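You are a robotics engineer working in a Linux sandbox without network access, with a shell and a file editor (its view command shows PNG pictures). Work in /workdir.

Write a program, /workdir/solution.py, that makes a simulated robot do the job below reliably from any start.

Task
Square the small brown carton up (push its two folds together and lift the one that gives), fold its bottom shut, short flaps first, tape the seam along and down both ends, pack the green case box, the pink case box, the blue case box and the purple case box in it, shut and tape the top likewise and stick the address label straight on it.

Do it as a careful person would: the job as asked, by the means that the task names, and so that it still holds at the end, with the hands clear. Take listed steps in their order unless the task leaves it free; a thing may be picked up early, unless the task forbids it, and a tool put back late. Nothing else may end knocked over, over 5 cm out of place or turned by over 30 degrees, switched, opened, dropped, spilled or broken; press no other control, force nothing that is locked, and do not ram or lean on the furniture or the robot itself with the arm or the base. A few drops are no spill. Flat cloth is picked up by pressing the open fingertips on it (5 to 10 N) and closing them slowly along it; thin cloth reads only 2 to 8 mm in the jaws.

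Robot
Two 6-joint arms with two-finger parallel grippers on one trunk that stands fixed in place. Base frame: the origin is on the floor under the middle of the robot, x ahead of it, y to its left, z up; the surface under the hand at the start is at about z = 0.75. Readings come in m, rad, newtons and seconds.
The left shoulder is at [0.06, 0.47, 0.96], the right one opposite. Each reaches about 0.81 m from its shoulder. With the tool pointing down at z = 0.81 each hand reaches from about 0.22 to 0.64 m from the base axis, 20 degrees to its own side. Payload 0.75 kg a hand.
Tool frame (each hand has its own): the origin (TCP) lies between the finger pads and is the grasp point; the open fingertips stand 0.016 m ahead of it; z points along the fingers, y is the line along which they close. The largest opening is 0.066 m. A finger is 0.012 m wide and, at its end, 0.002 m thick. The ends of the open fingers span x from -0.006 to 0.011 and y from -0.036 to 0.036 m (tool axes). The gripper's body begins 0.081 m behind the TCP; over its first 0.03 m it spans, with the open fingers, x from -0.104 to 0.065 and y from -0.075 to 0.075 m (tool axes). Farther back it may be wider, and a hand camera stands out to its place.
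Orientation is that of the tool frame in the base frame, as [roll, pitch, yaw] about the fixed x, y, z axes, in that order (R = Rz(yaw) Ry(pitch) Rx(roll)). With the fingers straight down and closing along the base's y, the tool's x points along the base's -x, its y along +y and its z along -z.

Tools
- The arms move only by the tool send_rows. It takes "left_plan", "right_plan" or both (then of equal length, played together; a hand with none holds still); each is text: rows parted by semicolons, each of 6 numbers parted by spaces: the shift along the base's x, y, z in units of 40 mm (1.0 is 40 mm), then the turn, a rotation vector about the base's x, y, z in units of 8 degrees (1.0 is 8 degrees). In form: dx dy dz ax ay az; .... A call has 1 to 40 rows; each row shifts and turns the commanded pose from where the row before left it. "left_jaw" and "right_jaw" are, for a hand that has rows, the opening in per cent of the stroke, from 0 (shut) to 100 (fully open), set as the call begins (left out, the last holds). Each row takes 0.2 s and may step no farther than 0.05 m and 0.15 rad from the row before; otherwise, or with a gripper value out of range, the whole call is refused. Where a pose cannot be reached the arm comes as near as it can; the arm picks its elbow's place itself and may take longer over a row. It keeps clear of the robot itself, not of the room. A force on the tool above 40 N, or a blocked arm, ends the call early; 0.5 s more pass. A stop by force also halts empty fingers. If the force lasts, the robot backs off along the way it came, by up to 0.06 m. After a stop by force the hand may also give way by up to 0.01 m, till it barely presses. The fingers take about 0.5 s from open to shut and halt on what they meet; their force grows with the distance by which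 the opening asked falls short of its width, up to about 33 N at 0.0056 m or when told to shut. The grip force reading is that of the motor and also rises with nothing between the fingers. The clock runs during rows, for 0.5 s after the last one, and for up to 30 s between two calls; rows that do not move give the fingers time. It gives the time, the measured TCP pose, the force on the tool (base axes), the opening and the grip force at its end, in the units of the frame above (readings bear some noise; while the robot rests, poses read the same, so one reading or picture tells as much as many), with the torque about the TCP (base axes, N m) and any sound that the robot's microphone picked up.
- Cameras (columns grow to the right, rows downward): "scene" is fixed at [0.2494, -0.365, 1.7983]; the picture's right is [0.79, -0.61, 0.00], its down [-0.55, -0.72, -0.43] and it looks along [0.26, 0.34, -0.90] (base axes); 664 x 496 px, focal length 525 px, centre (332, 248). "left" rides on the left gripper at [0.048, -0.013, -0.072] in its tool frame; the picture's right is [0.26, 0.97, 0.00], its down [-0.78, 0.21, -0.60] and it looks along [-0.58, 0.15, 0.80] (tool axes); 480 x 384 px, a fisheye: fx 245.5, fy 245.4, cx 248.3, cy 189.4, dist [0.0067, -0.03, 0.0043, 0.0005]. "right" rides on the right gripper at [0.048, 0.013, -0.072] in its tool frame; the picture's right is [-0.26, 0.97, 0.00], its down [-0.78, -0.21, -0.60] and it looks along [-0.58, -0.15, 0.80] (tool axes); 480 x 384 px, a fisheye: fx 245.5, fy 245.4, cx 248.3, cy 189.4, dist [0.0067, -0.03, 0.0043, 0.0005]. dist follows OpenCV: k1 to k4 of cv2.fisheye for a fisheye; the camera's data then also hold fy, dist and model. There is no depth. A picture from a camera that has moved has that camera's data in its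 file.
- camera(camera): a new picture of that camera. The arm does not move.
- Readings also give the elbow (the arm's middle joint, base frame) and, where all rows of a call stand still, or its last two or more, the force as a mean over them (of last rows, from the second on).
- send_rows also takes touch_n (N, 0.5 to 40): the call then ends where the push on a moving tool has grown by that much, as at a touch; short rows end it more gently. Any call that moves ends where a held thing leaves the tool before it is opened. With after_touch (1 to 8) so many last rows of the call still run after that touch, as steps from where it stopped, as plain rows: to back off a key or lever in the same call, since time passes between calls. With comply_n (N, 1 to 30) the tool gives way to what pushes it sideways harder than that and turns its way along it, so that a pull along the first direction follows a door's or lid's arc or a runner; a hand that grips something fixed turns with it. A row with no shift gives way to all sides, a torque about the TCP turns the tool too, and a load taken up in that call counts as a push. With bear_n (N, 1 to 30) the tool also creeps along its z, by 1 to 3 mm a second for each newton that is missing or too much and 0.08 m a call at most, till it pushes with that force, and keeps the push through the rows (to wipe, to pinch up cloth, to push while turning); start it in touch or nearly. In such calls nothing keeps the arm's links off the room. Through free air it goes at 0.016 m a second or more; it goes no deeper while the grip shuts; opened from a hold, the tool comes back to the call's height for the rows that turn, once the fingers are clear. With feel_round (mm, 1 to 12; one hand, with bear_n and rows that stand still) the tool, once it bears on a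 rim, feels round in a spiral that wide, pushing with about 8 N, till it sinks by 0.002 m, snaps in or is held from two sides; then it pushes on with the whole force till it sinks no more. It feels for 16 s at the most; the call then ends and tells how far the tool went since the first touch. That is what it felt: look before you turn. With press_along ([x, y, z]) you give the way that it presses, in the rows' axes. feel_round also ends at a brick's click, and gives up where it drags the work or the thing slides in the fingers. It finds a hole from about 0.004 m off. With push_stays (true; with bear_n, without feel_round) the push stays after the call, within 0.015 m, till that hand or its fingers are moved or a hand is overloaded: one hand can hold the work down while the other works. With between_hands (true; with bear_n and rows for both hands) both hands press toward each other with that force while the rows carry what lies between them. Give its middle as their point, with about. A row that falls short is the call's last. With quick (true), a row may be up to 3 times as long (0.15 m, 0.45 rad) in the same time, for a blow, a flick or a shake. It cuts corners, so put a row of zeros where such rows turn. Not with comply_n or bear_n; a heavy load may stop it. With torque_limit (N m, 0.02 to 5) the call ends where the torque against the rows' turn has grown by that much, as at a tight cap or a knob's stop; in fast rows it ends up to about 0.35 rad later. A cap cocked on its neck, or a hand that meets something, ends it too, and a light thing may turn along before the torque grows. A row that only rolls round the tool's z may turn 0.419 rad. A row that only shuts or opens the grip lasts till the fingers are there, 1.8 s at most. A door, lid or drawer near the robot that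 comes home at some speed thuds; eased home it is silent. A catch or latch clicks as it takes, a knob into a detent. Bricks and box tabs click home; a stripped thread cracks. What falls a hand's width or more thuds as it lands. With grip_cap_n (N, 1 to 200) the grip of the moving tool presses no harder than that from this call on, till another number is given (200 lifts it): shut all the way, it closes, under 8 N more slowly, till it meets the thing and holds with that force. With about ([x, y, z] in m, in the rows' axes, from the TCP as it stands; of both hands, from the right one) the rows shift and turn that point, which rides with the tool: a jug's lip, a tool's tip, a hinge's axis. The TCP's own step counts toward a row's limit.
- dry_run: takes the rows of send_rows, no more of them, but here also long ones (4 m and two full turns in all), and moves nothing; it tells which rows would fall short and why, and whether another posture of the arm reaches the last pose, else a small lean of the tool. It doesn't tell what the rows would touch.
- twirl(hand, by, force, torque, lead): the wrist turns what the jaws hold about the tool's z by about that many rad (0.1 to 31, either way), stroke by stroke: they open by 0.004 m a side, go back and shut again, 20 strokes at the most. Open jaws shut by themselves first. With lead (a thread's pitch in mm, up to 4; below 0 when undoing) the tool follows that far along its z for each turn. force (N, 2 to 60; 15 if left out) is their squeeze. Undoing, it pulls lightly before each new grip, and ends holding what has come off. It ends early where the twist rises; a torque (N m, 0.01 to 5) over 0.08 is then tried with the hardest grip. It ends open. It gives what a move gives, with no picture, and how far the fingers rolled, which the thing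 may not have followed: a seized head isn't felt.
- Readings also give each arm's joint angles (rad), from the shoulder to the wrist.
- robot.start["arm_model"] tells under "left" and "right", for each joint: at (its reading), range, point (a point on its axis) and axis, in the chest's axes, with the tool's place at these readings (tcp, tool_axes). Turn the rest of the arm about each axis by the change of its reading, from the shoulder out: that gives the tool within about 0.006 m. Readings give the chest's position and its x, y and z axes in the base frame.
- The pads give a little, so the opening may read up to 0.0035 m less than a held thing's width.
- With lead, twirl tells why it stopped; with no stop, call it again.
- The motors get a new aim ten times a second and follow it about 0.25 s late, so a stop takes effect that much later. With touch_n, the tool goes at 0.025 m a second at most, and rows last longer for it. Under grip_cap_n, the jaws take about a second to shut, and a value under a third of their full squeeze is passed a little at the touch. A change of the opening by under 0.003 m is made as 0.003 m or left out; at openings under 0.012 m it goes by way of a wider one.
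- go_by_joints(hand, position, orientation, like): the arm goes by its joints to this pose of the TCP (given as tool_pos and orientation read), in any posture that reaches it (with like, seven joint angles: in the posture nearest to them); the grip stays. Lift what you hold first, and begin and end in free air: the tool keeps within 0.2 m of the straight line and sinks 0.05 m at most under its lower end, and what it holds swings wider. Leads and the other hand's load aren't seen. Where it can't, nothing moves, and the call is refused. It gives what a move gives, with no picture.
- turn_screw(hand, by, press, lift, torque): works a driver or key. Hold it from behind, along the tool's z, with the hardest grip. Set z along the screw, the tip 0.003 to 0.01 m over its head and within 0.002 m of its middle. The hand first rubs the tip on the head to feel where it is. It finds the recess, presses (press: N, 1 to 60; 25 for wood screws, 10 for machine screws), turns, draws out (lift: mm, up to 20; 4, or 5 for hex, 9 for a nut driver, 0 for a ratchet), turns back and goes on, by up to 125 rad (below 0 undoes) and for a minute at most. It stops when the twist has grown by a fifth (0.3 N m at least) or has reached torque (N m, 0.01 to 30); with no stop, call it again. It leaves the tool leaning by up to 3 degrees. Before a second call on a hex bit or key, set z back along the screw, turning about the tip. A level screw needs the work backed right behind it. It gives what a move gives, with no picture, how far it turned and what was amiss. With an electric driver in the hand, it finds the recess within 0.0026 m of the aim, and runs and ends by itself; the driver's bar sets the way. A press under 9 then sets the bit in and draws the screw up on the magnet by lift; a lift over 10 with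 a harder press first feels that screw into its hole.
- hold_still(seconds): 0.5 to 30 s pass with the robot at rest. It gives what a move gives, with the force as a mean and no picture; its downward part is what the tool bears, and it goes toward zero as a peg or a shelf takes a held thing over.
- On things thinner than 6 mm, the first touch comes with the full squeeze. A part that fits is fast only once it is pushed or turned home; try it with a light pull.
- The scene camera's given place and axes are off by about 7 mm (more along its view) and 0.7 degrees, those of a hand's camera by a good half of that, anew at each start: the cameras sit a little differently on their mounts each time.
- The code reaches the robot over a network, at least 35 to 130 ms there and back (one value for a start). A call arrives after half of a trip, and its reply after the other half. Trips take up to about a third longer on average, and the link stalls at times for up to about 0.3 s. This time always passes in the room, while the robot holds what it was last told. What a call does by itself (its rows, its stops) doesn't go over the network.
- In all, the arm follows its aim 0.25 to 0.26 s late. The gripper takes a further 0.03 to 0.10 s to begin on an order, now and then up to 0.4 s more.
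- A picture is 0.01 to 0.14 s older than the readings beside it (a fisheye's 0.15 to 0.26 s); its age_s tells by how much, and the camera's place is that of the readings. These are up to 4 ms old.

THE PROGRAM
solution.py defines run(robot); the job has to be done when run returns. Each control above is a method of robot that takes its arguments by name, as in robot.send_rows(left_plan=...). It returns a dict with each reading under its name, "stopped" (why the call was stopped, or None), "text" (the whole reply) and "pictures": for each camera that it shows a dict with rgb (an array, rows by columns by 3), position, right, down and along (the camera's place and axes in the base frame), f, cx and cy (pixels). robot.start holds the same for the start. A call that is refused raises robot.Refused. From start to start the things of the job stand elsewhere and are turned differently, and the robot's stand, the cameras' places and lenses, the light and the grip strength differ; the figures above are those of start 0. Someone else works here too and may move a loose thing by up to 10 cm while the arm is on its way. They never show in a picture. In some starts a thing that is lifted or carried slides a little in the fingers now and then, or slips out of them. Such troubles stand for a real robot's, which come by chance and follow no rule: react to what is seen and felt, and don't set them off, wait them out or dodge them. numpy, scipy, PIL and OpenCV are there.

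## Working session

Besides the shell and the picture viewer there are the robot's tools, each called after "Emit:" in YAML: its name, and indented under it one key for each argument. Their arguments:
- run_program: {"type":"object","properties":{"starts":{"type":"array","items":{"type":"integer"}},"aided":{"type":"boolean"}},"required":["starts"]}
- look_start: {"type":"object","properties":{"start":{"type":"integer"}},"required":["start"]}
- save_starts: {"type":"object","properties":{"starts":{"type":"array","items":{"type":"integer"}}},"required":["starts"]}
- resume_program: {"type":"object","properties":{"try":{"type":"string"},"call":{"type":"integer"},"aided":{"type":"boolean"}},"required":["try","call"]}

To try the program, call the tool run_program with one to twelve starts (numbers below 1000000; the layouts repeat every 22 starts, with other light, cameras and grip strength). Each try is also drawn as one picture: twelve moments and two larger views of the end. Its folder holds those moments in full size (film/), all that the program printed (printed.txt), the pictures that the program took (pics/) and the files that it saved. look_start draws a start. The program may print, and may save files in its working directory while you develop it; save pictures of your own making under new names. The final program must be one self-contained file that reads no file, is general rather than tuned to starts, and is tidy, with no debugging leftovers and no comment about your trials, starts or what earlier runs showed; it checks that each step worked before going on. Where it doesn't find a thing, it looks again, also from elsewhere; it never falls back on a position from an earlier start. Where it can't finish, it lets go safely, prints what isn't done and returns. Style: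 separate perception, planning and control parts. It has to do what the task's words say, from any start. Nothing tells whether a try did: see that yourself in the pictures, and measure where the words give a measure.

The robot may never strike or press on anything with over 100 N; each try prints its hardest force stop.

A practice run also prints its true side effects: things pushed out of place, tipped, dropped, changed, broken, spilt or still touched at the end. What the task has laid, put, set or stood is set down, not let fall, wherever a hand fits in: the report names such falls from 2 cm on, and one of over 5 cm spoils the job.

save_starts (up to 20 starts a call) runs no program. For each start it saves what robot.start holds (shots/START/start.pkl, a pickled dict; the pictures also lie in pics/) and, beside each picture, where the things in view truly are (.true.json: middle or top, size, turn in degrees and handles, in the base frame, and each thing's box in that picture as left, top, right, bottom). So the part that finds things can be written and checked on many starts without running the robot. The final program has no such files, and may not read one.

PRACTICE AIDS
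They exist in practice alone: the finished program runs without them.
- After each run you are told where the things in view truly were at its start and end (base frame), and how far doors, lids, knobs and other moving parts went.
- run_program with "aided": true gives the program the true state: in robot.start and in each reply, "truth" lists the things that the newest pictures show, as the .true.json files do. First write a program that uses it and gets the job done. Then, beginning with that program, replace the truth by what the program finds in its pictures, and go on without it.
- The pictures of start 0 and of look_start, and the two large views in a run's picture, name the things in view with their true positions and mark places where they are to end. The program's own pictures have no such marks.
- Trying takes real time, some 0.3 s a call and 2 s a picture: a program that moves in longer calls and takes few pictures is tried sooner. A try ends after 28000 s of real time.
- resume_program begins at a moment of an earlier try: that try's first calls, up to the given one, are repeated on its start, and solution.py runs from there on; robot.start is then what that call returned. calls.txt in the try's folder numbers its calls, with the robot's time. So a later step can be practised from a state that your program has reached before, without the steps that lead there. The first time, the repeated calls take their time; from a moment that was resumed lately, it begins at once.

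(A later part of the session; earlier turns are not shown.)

View /workdir/runs/073_start1/film.png

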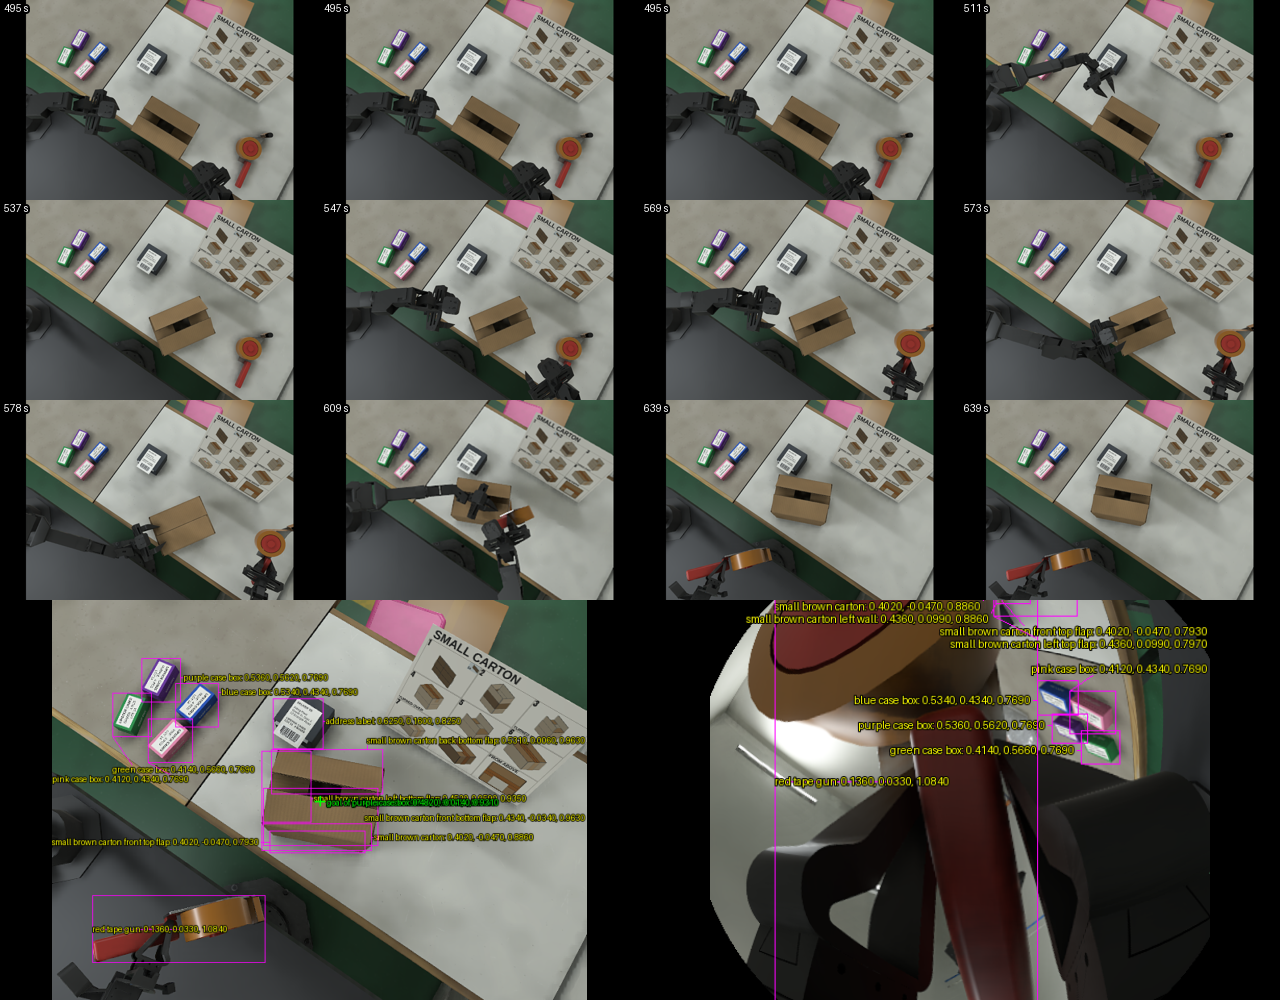

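```bash
cd /workdir && ls && wc -l final/*.py
```

```text
__pycache__
build.py
exp
final
mk.sh
pics
runs
shots
solution.py
src
start0
tools
view
   149 final/a_geometry.py
   340 final/b_vision.py
   271 final/c_things.py
   212 final/d_planning.py
   243 final/e_control.py
    91 final/f_looking.py
   259 final/g_boxes.py
   243 final/h_erecting.py
   123 final/i_folding.py
   147 final/j_taping.py
    45 final/y_job.py
  2123 total
```

```bash
cd /workdir && cat final/j_taping.py final/y_job.py
```

```text
# ======================================================================================
# The steps: taping
# ======================================================================================

GUN_WEIGHT = 3.5
SETTLED_TILT = 57
ROLLER = 0.0115
TOP = LONG_RIM + CARD
END = HALF_LENGTH + CARD


def gun_grip(tilt):
    """The tool's pose in the gun's frame. It grips deep and from behind, so that the handle's tail bears on the hand."""
    axes = frame([sin(tilt), 0, -cos(tilt)], -Y)
    return np.array([-0.19, GUN_HANDLE[1], 0]) + axes[:, 2] * 0.0106, axes


class Taping(Skill):
    """Works the tape gun with the right hand."""

    gun_place = grip = gripped_at = None

    def _gun_at(self, along, height, slope, aside=0.0):
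        """The tool's pose with the roller there, measured from the middle of the top, and the handle raised by `slope`."""
        carton = self.carton
        forward = -carton.along * cos(slope) - Z * sin(slope)
        axes = np.column_stack([forward, np.cross(carton.near, forward), carton.near])
        return self.holding('right', (carton.at(along, aside, TOP + height), axes))

    def _ready(self):
        return self._gun_at(-END - 0.07, 0.03, 68)

    def _at_gun(self, tilt, skew):
        """The tool's poses over the lying gun's handle and on it."""
        place, axes = compose(rigid_pose(self.gun_place), gun_grip(tilt))
        return [(place + Z * height, rz(skew) @ axes) for height in (0.055, 0.025, 0)]

    @staticmethod
    def _raised(q):
        """The arm swung up from the shoulder: near the gun's place the wrist is too straight for a plain lift."""
        return q - np.radians([0, 19, 0, 0, 0, 0])

    def take_gun(self):
        body, arm = self.body, self.arms['right']
        options = [(abs(tilt - 41) / 10 + abs(skew) / 6, tilt, skew) for tilt in (33, 37, 41, 43) for skew in (0, -3, 3, -6, 6)]
        for _ in range(4):
            self.gun_place = self.world['gun']
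            self.grip = body.approach('right', self._at_gun, options, 0.05, -0.005, without=['gun'])
            if not self.scout.sees('gun', LYING_DOUBT, 'right', 'scene'):
                self.scout.locate('gun')
            elif norm(self.world['gun'][:2] - self.gun_place[:2]) < 0.015 and abs(self.world['gun'][3] - self.gun_place[3]) < 6:
                break
        else:
            raise Trouble('the tape gun is not where it lay')
        self.gun_place = self.world['gun']
        for pose in self._at_gun(*self.grip)[1:]:
            body.move(0.03, right=pose)
            body.settle('right', within=0.002, tries=2)
        body.move(jaws={'right': 0}, grip=200, rest=1.0)
        if not 0.016 < arm.gap < 0.027:
            raise Trouble('the tape gun was not gripped')
        arm.load = Load('gun', inverse(gun_grip(SETTLED_TILT)), GUN_BALLS, GUN_WEIGHT)
        self.world.forget('gun')
        self.scout.lying.discard('gun')
        self.gripped_at = arm.goal
        body.move(0.04, right=self._raised(arm.goal), rest=2)
        self.check_load('right')

    def _hold_flaps(self):
        """The left fingertips press both long flaps shut near the left end."""
        body = self.body

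        def make(height, pitch, force=0):
            return (*with_tip(self.carton.at(0.088, 0, TOP + height), pointing(-self.carton.along, pitch)), -Z * force)

        body.approach('left', lambda: [make(0.075, 38), make(0, 26)], [(0,)], WIDE, without=['carton'])
        self.confirm()
        body.move(left=make(0.055, 38))
        body.settle('left')
        body.move(0.03, left=[make(0.035, 36, 3), make(0.015, 32, 8), make(0.004, 26, 18)])
        self.world.expect('carton', self.carton.but(upper=90).numbers, FOLDED_DOUBT)
        self.scout.sees('carton', carton_doubt(place=0.004, yaw=2, long=3), 'scene')

    def _hold_side(self):
        """The left fingertips press the carton down at its far side, clear of the gun."""
        def make(yaw, pitch, height=0.03, force=0):
            carton = self.carton
            axes = pointing(rz(yaw) @ carton.near, pitch)
            return [(*with_tip(carton.at(-0.01, -0.058, TOP + height), axes), -Z * force)]

        options = [(abs(yaw) / 30 + abs(pitch - 30) / 20, yaw, pitch) for yaw in (0, 15, 30, 45) for pitch in (25, 32, 40)]
        chosen = self.body.approach('left', make, options, 0)
        self.body.move(left=make(*chosen, 0.012))
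        self.body.settle('left')
        self.body.move(0.03, left=make(*chosen, 0.004, 18))

    def _lift_left(self):
        arm = self.arms['left']
        self.body.move(0.04, left=[(*arm.wanted, np.zeros(3)), shifted(arm.wanted, Z * 0.035)])

    def _roll(self, *steps, speed=0.05):
        """Each step: the roller's place along and over the top, the handle's slope, and the push inward and down."""
        along, poses = self.carton.along, []
        for a, height, slope, inward, down in steps:
            poses.append((*self._gun_at(a, height, slope), along * inward - Z * down))
        self.body.move(speed, 20, right=poses)

    def tape(self):
        """Rolls the tape up the right end wall, along the seam and down the left end wall, and pulls it off."""
        body, wall, on_top = self.body, END + ROLLER, ROLLER
        self._hold_flaps()
        body.travel('right', nearest('right', self._ready(), np.zeros(6)), speed=0.1, spin=25)
        self.check_load('right')
        body.move(right=[self._gun_at(-wall - 0.04, -0.05, 80), self._gun_at(-wall - 0.012, -0.05, 84)])
        body.settle('right')
        self._roll((-wall, -0.05, 84, 4, 0), (-wall, -0.048, 84, 10, 0), (-wall, -0.04, 84, 10, 0), speed=0.02)
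        self._roll((-wall, -0.015, 79, 10, 1), (-wall + 0.001, 0.003, 73, 9, 3), (-END + 0.002, on_top, 66, 5, 7),
                   (-0.10, on_top, 64, 2, 9), (-0.06, on_top, 60, 2, 9))
        self._lift_left()
        body.move(left=shifted(self.arms['left'].wanted, -self.carton.near * 0.14 + self.carton.along * 0.02))
        self._hold_side()
        self._roll(*[(a, on_top, slope, 2, 9) for a, slope in ((-0.02, 54), (0.03, 46), (0.08, 36), (0.118, 26))])
        self._roll((END + 0.007, 0.009, 18, -3, 6), (wall, 0, 11, -7, 2), (wall, -0.012, 8, -9, 0), (wall, -0.055, 8, -9, 0), speed=0.025)
        self._roll((wall + 0.012, -0.052, 10, 0, 0), (wall + 0.06, -0.03, 20, 0, 0), (wall + 0.12, 0.03, 30, 0, 0))
        self._lift_left()
        self.scout.park('left')

    def put_gun(self):
        """Lays the gun down where it was taken from."""
        body, arm = self.body, self.arms['right']
        body.travel('right', self._raised(self.gripped_at), speed=0.1, spin=25)
        self.check_load('right')
        fingers = inverse(arm.load.pose)[0]
        down = shifted(fk('right', self.gripped_at), rigid_pose(self.gun_place)[1] @ (fingers - gun_grip(SETTLED_TILT)[0]))
        body.move(0.04, right=nearest('right', shifted(down, Z * 0.01), self.gripped_at))
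        body.settle('right', within=0.003, tries=2)
        arm.load = None
        body.move(0.02, right=down, rest=0.4)
        body.move(jaws={'right': 0.05}, rest=0.8)
        body.move(right=shifted(down, Z * 0.025))
        body.move(right=(arm.goal + self._raised(arm.goal)) / 2)
        self.world.expect('gun', self.gun_place, LYING_DOUBT)
        self.scout.lying.add('gun')
        self.scout.sees('gun', 2 * LYING_DOUBT, 'right')
        self.scout.park('right')


# ======================================================================================
# The job
# ======================================================================================

class Job:
    def __init__(self, robot):
        self.world = World()
        self.body = Body(robot, self.world)
        self.scout = Scout(self.body)
        self.boxes, self.erecting, self.folding, self.taping = [kind(self.body, self.scout) for kind in (Boxes, Erecting, Folding, Taping)]

    def steps(self):
        boxes, erecting, folding, taping = self.boxes, self.erecting, self.folding, self.taping
        slots = ((-1, -1), (-1, 1), (1, -1), (1, 1))

        def closing(end):
            return [(end + ' middle', lambda: erecting.slide(FOLDING_STATION)),
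                    (end + ' short', lambda: folding.short_flaps(137 if end == 'b' else 124)),
                    (end + ' fork', folding.bend_near_flap),
                    (end + ' long', folding.long_flaps),
                    (end + ' slide', lambda: erecting.slide(TAPING_STATION)),
                    (end + ' gun', taping.take_gun),
                    (end + ' tape', taping.tape),
                    (end + ' back', taping.put_gun),
                    (end + ' return', lambda: erecting.slide(PACKING_STATION))]

        return [('survey', self.scout.survey),
                ('clear', lambda: boxes.clear_away(0.56)),
                ('flat', erecting.place_flat),
                ('fetch', lambda: boxes.clear_away(1)),
                ('square', erecting.square),
                ('stand', erecting.stand_up),
                *closing('b'),
                ('flip', erecting.turn_over),
                *[(colour, functools.partial(boxes.pack, colour, slot)) for colour, slot in zip(COLOURS, slots)],
                *closing('t')]

    def do(self, name, step):
        step()


def run(robot):
    job = Job(robot)
    for name, step in job.steps():
        job.do(name, step)
```

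```bash
cd /workdir && cat final/e_control.py final/f_looking.py
```

```text
# ======================================================================================
# Control: soft joints with sag and friction, and the cameras
# ======================================================================================

ROW_TIME = 0.2
STIFFNESS = np.array([170, 200, 350, 70, 300, 20.0])
SAG = np.array([0, 3.9, 1.5, 15, 7, 0]) * 1e-3
PLAY = np.array([2.2, 10, 6.8, 2.2, 4, 2.2]) * 1e-3
PLAY_UNDER_LOAD = np.array([0, 1.25, 0, 0, 0, 0]) * 1e-3
MOST_TRIM = np.array([0.01] * 3 + [0.07] * 3)


class Halt(Trouble):
    """The robot ended a move early."""


class Arm:
    """One arm: its true joint angles as wanted and as read, and the pose that the robot aims at."""

    def __init__(self, hand, world):
        self.hand, self.world = hand, world
        self.reading = self.goal = self.aim = self.anchor = None
        self.push, self.side, self.trim = np.zeros(3), np.ones(6), np.zeros(6)
        self.opening = self.gap = WIDE
        self.load = None

    @property
    def joints(self):
        return self.reading + self.world.offsets(self.hand)

    @property
    def pose(self):
        return fk(self.hand, self.joints)

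    @property
    def wanted(self):
        return fk(self.hand, self.goal)

    def balls(self, opening=None):
        balls = hand_balls(self.hand, self.gap if opening is None else opening)
        return balls if self.load is None else np.vstack([balls, placed_balls(self.load.balls, self.load.pose)])

    def rest_here(self):
        """After a stop the robot aims at the pose that it reads."""
        self.goal = self.anchor = self.joints
        self.aim, self.push, self.trim = fk(self.hand, self.reading), np.zeros(3), np.zeros(6)

    def aim_for(self, q, push):
        """The pose to command so that the arm gets to q and pushes with that force there."""
        (at, axes), points, joint_axes = chain(self.hand, q)

        def torque(place, force):
            return (np.cross(joint_axes, place - points) * force).sum(1)

        elbow, wrist = points[2:4]
        weight = (torque(0.3 * points[1] + 0.7 * elbow, -7.8 * Z) * (np.arange(6) < 2)
                  + torque((elbow + wrist) / 2, -7.4 * Z) * (np.arange(6) < 3)
                  + torque(wrist + axes @ [-0.008, 0, 0.085], -7.4 * Z))
        if self.load is None:
            target = q + torque(at + axes[:, 2] * TIP, push) / STIFFNESS
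        else:
            target = q + (torque(at + axes @ self.load.pose[0], push)
                          + torque(at + axes @ self.load.middle, self.load.weight * Z)) / STIFFNESS
        moved = (target - self.anchor) * self.side
        self.side = np.where(moved < -0.0015, -self.side, self.side)
        self.anchor = np.where((moved > 0) | (moved < -0.0015), target, self.anchor)
        lead = self.side * (PLAY + PLAY_UNDER_LOAD * np.abs(weight)) - SAG * weight
        at, axes = fk(self.hand, target + lead - self.world.offsets(self.hand))
        return at + self.trim[:3], turn(self.trim[3:]) @ axes

    def leg(self, step, speed, spin):
        """For a step, given as joint angles or as (place, axes[, push]): its count of rows, and its points."""
        start, pose, pushed = self.goal, self.wanted, self.push
        straight = isinstance(step, tuple)
        end = step[:2] if straight else fk(self.hand, step)
        push = np.array(step[2], float) if straight and len(step) > 2 else np.zeros(3)
        far, angle = norm(end[0] - pose[0]), norm(rotvec(end[1] @ pose[1].T))
        if not straight:
            change = np.abs(step - start)
            far, angle = max(far, change[:3].max() * 0.4), max(angle, change.max())

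        def point(share):
            q = nearest(self.hand, between(pose, end, share), self.goal) if straight else start + (step - start) * share
            if q is None or np.abs(q - self.goal).max() > 1.0:
                raise Trouble(f'the {self.hand} arm cannot follow its way')
            self.goal, self.push = q, pushed + (push - pushed) * share
            return self.aim_for(q, self.push)

        time = max(far / speed, math.degrees(angle) / spin, norm(push - pushed) / 25)
        return max(1, math.ceil(time / ROW_TIME - 1e-6)), point


class Load:
    """A held thing: its pose in the tool's frame, the balls that wrap it, and its weight."""

    def __init__(self, name, pose, balls, weight):
        self.name, self.pose, self.balls, self.weight = name, pose, balls, weight

    @property
    def middle(self):
        return self.pose[0] + self.pose[1] @ self.balls[:, :3].mean(0)


class Body:
    """Both arms and the cameras."""

    def __init__(self, robot, world):
        self.robot, self.world = robot, world
        self.arms = {hand: Arm(hand, world) for hand in HANDS}
        self.heard, self.adrift = '', set(HANDS)
        self._read(robot.start)
        for arm in self.arms.values():
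            arm.rest_here()

    def _read(self, reply):
        for hand, arm in self.arms.items():
            arm.reading = np.delete(np.array(reply[f'{hand}_joint angles'], float), 2)
            arm.gap = reply[f'{hand}_finger_gap']
        self.heard += str(reply.get('heard') or '')

    def _send(self, aims, openings, options):
        """Sends each hand through its list of commanded poses."""
        rows, last = {hand: [] for hand in aims}, {hand: self.arms[hand].aim for hand in aims}
        for poses in zip(*aims.values()):
            steps = {hand: np.r_[(p - last[hand][0]) / 0.04, rotvec(R @ last[hand][1].T) / math.radians(8)]
                     for hand, (p, R) in zip(aims, poses)}
            parts = math.ceil(max(max(norm(s[:3]) / 1.2, norm(s[3:]) / 1.04, 1e-3) for s in steps.values()))
            for hand, pose in zip(aims, poses):
                rows[hand] += [' '.join(f'{v:.5f}' for v in steps[hand] / parts)] * parts
                last[hand] = pose
        for hand, opening in openings.items():
            self.arms[hand].opening = opening
            options = {**options, f'{hand}_jaw': min(100.0, 100 * opening / WIDE)}
        for first in range(0, max(map(len, rows.values())), 40):
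            reply = self.robot.send_rows(**{f'{h}_plan': '; '.join(r[first:first + 40]) for h, r in rows.items()}, **options)
            self._read(reply)
            if reply['stopped']:
                for hand in aims:
                    self.arms[hand].rest_here()
                    self.adrift.add(hand)
                raise Halt(reply['stopped'])
        for hand in aims:
            self.arms[hand].aim = last[hand]

    def move(self, speed=0.06, spin=30, jaws=None, rest=0, grip=None, **ways):
        """Takes the hands through their steps together. `jaws` are openings; `rest` is a time at the end."""
        ways = {hand: way if isinstance(way, list) else [way] for hand, way in ways.items()}
        arms = [self.arms[hand] for hand in HANDS if hand in ways or hand in (jaws or {})]
        before = [(arm.goal, arm.push, arm.side, arm.anchor) for arm in arms]
        aims = {arm.hand: [] for arm in arms}
        try:
            for k in range(max(map(len, ways.values()), default=0)):
                legs = {hand: self.arms[hand].leg(way[k], speed, spin) for hand, way in ways.items() if k < len(way)}
                count = max(rows for rows, _ in legs.values())
                for arm, share in itertools.product(arms, np.arange(1, count + 1) / count):
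                    aims[arm.hand].append(legs[arm.hand][1](share) if arm.hand in legs else (aims[arm.hand] or [arm.aim])[-1])
        except Trouble:
            for arm, state in zip(arms, before):
                arm.goal, arm.push, arm.side, arm.anchor = state
            raise
        for arm in arms:
            aims[arm.hand] += (aims[arm.hand] or [arm.aim])[-1:] * max(round(rest / ROW_TIME), not ways)
        self._send(aims, jaws or {}, {} if grip is None else {'grip_cap_n': grip})

    def settle(self, *hands, within=0.0015, tries=3):
        """In free air: takes out what the hands are still off their wanted poses."""
        for _ in range(tries):
            aims = {}
            for arm in (self.arms[hand] for hand in hands):
                (at, axes), (want_at, want_axes) = arm.pose, arm.wanted
                if norm(tip_of(arm.pose) - tip_of(arm.wanted)) > within or norm(rotvec(axes @ want_axes.T)) > 0.015:
                    short = arm.goal - arm.joints
                    arm.side = np.where(np.abs(short) > 0.003, np.sign(short), arm.side)
                    arm.trim = np.clip(arm.trim + 0.8 * np.r_[want_at - at, rotvec(want_axes @ axes.T)], -MOST_TRIM, MOST_TRIM)
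                    aims[arm.hand] = [arm.aim_for(arm.goal, arm.push)]
            if not aims:
                return
            self._send(aims, {}, {})

    def room(self, hand, without=(), opening=None):
        """The room as the hand finds it now, but for the named things or the other arm."""
        arm, other = self.arms[hand], self.arms[OTHER[hand]]
        shapes = [self.world.shape(name) for name in self.world.things if name not in without]
        other_arm = None if other.hand in without else arm_balls(other.hand, other.joints, other.balls())
        return Room(hand, arm.balls(opening), shapes, other_arm, None if arm.load is None else arm.load.pose[1][:, 2])

    def _by_joints(self, hand, q):
        """Has the robot itself take the arm to q by its joints, after which its aim is known. Tells whether it did."""
        arm = self.arms[hand]
        place, axes = arm.aim_for(q, np.zeros(3))
        try:
            reply = self.robot.go_by_joints(hand=hand, position=place.tolist(), like=np.insert(q, 2, 0).tolist(),
                                            orientation=Rotation.from_matrix(axes).as_euler('xyz').tolist())
        except self.robot.Refused:
            return False
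        self._read(reply)
        if reply['stopped']:
            arm.rest_here()
            raise Halt(reply['stopped'])
        arm.goal, arm.aim, arm.push = q, (place, axes), np.zeros(3)
        self.adrift.discard(hand)
        return True

    def travel(self, hand, goal, opening=None, speed=0.16, spin=36):
        """Takes a hand through free air to those joint angles. Rows cannot lead the wrist through its straight
        position, so that part of the way is gone by the joints."""
        arm, jaws = self.arms[hand], None if opening is None else {hand: opening}
        for _ in range(3):
            room = self.room(hand, opening=max(arm.gap, opening or 0))
            way, arm.trim = [arm.goal, *free_way(room, arm.goal, goal)], np.zeros(6)
            if hand in self.adrift and room.clearance(arm.joints) > 0.03:
                self._by_joints(hand, arm.goal)
            steps = []
            for a, b in zip(way, way[1:]):
                if a[4] * b[4] < 0:
                    before, after = (a + (b - a) * np.clip((a[4] - side * np.sign(a[4])) / (a[4] - b[4]), 0, 1) for side in (0.3, -0.3))
                    self.move(speed, spin, jaws, **{hand: steps + [before]})
                    self._by_joints(hand, after)
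                    steps = []
                steps.append(b)
            self.move(speed, spin, jaws, **{hand: steps})
            off = arm.joints - goal
            if abs(goal[4]) < 0.3:
                off[[3, 5]] = off[3] + off[5]
            if np.abs(off).max() < 0.25:
                return
            arm.goal = arm.anchor = arm.joints
        raise Trouble(f'the {hand} arm did not get where it was sent')

    def approach(self, hand, make, options, opening=None, least=0.004, **room):
        """Chooses among the options and goes to the first pose of the best. Gives that option's arguments."""
        arguments, q, _ = choose(self.room(hand, opening=opening, **room), make, options, self.arms[hand].goal, least)
        self.travel(hand, q, opening)
        return arguments

    def wait(self, seconds):
        self._read(self.robot.hold_still(seconds=seconds))

    def view(self, camera):
        picture = self.robot.camera(camera=camera)['pictures'][camera]
        return self.world.view(camera, picture, self.arms[camera].reading if camera in HANDS else None)


# ======================================================================================
# Looking about
# ======================================================================================

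PARKED = {'left': np.array([-0.05, -0.6, 1.8, 0, 1.7, 0]), 'right': np.array([-0.3, -0.6, 1.8, 0, 1.7, 0])}
# Views over the table: x and y of the spot looked at, then the camera's distance, bearing, elevation and roll.
ROUND = {'left': [(0.46, 0.22, 0.40, 150, 70, 0), (0.60, 0.10, 0.42, 160, 48, 25), (0.42, -0.04, 0.40, 95, 48, -30),
                  (0.42, 0.14, 0.36, 70, 66, -35), (0.46, 0.06, 0.38, 175, 58, 45)],
         'right': [(0.50, -0.48, 0.42, 180, 68, 0), (0.60, -0.16, 0.42, 200, 48, -25), (0.42, -0.04, 0.40, 265, 48, 30),
                   (0.44, -0.24, 0.36, 290, 66, 35), (0.48, -0.40, 0.38, 160, 58, -45)]}
LYING_DOUBT = np.array([0.004, 0.004, 0, 3, 0, 0])


class Scout:
    """Takes the pictures that keep the estimate up to date. `lying` names the things that lie as at the start."""

    def __init__(self, body):
        self.body, self.world, self.lying, self.view = body, body.world, set(BUILD), None

    def look(self, camera, sought=None):
        """Takes in a picture, looks in it for things that aren't where they were, and gives the verdicts."""
        self.view = self.body.view(camera)
        verdict = self.world.learn(self.view)
        lost = [name for name in sorted(self.lying)
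                if name not in self.world or (verdict[name] is False and (camera == 'scene' or name == sought))]
        if (camera == 'scene' or any(verdict.values())) and sum(self.world.find(self.view, name) for name in lost):
            verdict = self.world.learn(self.view)
        return verdict

    def park(self, *hands):
        for hand in hands:
            if np.abs(self.body.arms[hand].goal - PARKED[hand]).max() > 0.01:
                self.body.travel(hand, PARKED[hand])

    def look_from(self, hand, x, y, distance, bearing, elevation, roll, height=TABLE, sought=None):
        def make(more, steeper):
            return [looking(hand, np.array([x, y, height]), distance + more, bearing, elevation + steeper, roll)]

        options = [(10 * more + 0.02 * abs(steeper), more, steeper) for more in (0, 0.04, 0.09) for steeper in (0, -10, 10)]
        try:
            self.body.approach(hand, make, options, WIDE, least=0.03)
        except NoRoom:
            return {}
        self.body.move(rest=0.4, jaws={hand: WIDE})
        return self.look(hand, sought)

    def survey(self):
        """Finds all things, and learns from them how the cameras and the joints are off."""
        self.park(*HANDS)
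        self.look('scene')
        for _ in range(2):
            for hand in HANDS:
                for spot in ROUND[hand]:
                    self.look_from(hand, *spot)
                self.park(hand)
            self.look('scene')
            missing = [name for name in BUILD if name not in self.world]
            if not missing and max(self.world.unsure(hand) for hand in HANDS) < 1.0:
                return
        if missing:
            raise Trouble('not found: ' + ', '.join(missing))

    def sees(self, name, doubt, *cameras):
        """Doubts a thing's numbers anew and tells whether any of the cameras finds it there."""
        self.world.expect(name, self.world[name], doubt)
        return any([self.look(camera, name).get(name) for camera in cameras])

    def locate(self, name, doubt=LYING_DOUBT):
        """Makes sure where a thing is: from above, then with free hands out of the way, then with their cameras."""
        if self.sees(name, doubt, 'scene'):
            return
        free = [hand for hand in HANDS if self.body.arms[hand].load is None]
        self.park(*free)
        if self.sees(name, 2.5 * np.array(doubt), 'scene'):
            return
        for hand in free:
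            seen = any(self.look_from(hand, *spot, sought=name).get(name) for spot in ROUND[hand])
            self.park(hand)
            if seen and self.look('scene').get(name) is not False:
                return
        raise Trouble(f'the {name} is not to be seen')

    def examine(self, doubt):
        """Finds the carton from above, and then has each free hand look at it from its own side."""
        self.locate('carton', doubt)
        for hand in HANDS:
            if self.body.arms[hand].load is None:
                x, y, height = Carton(self.world['carton']).middle
                self.look_from(hand, x, y, 0.34, 118 * SIDE[hand], 38, 0, height + 0.03)
```

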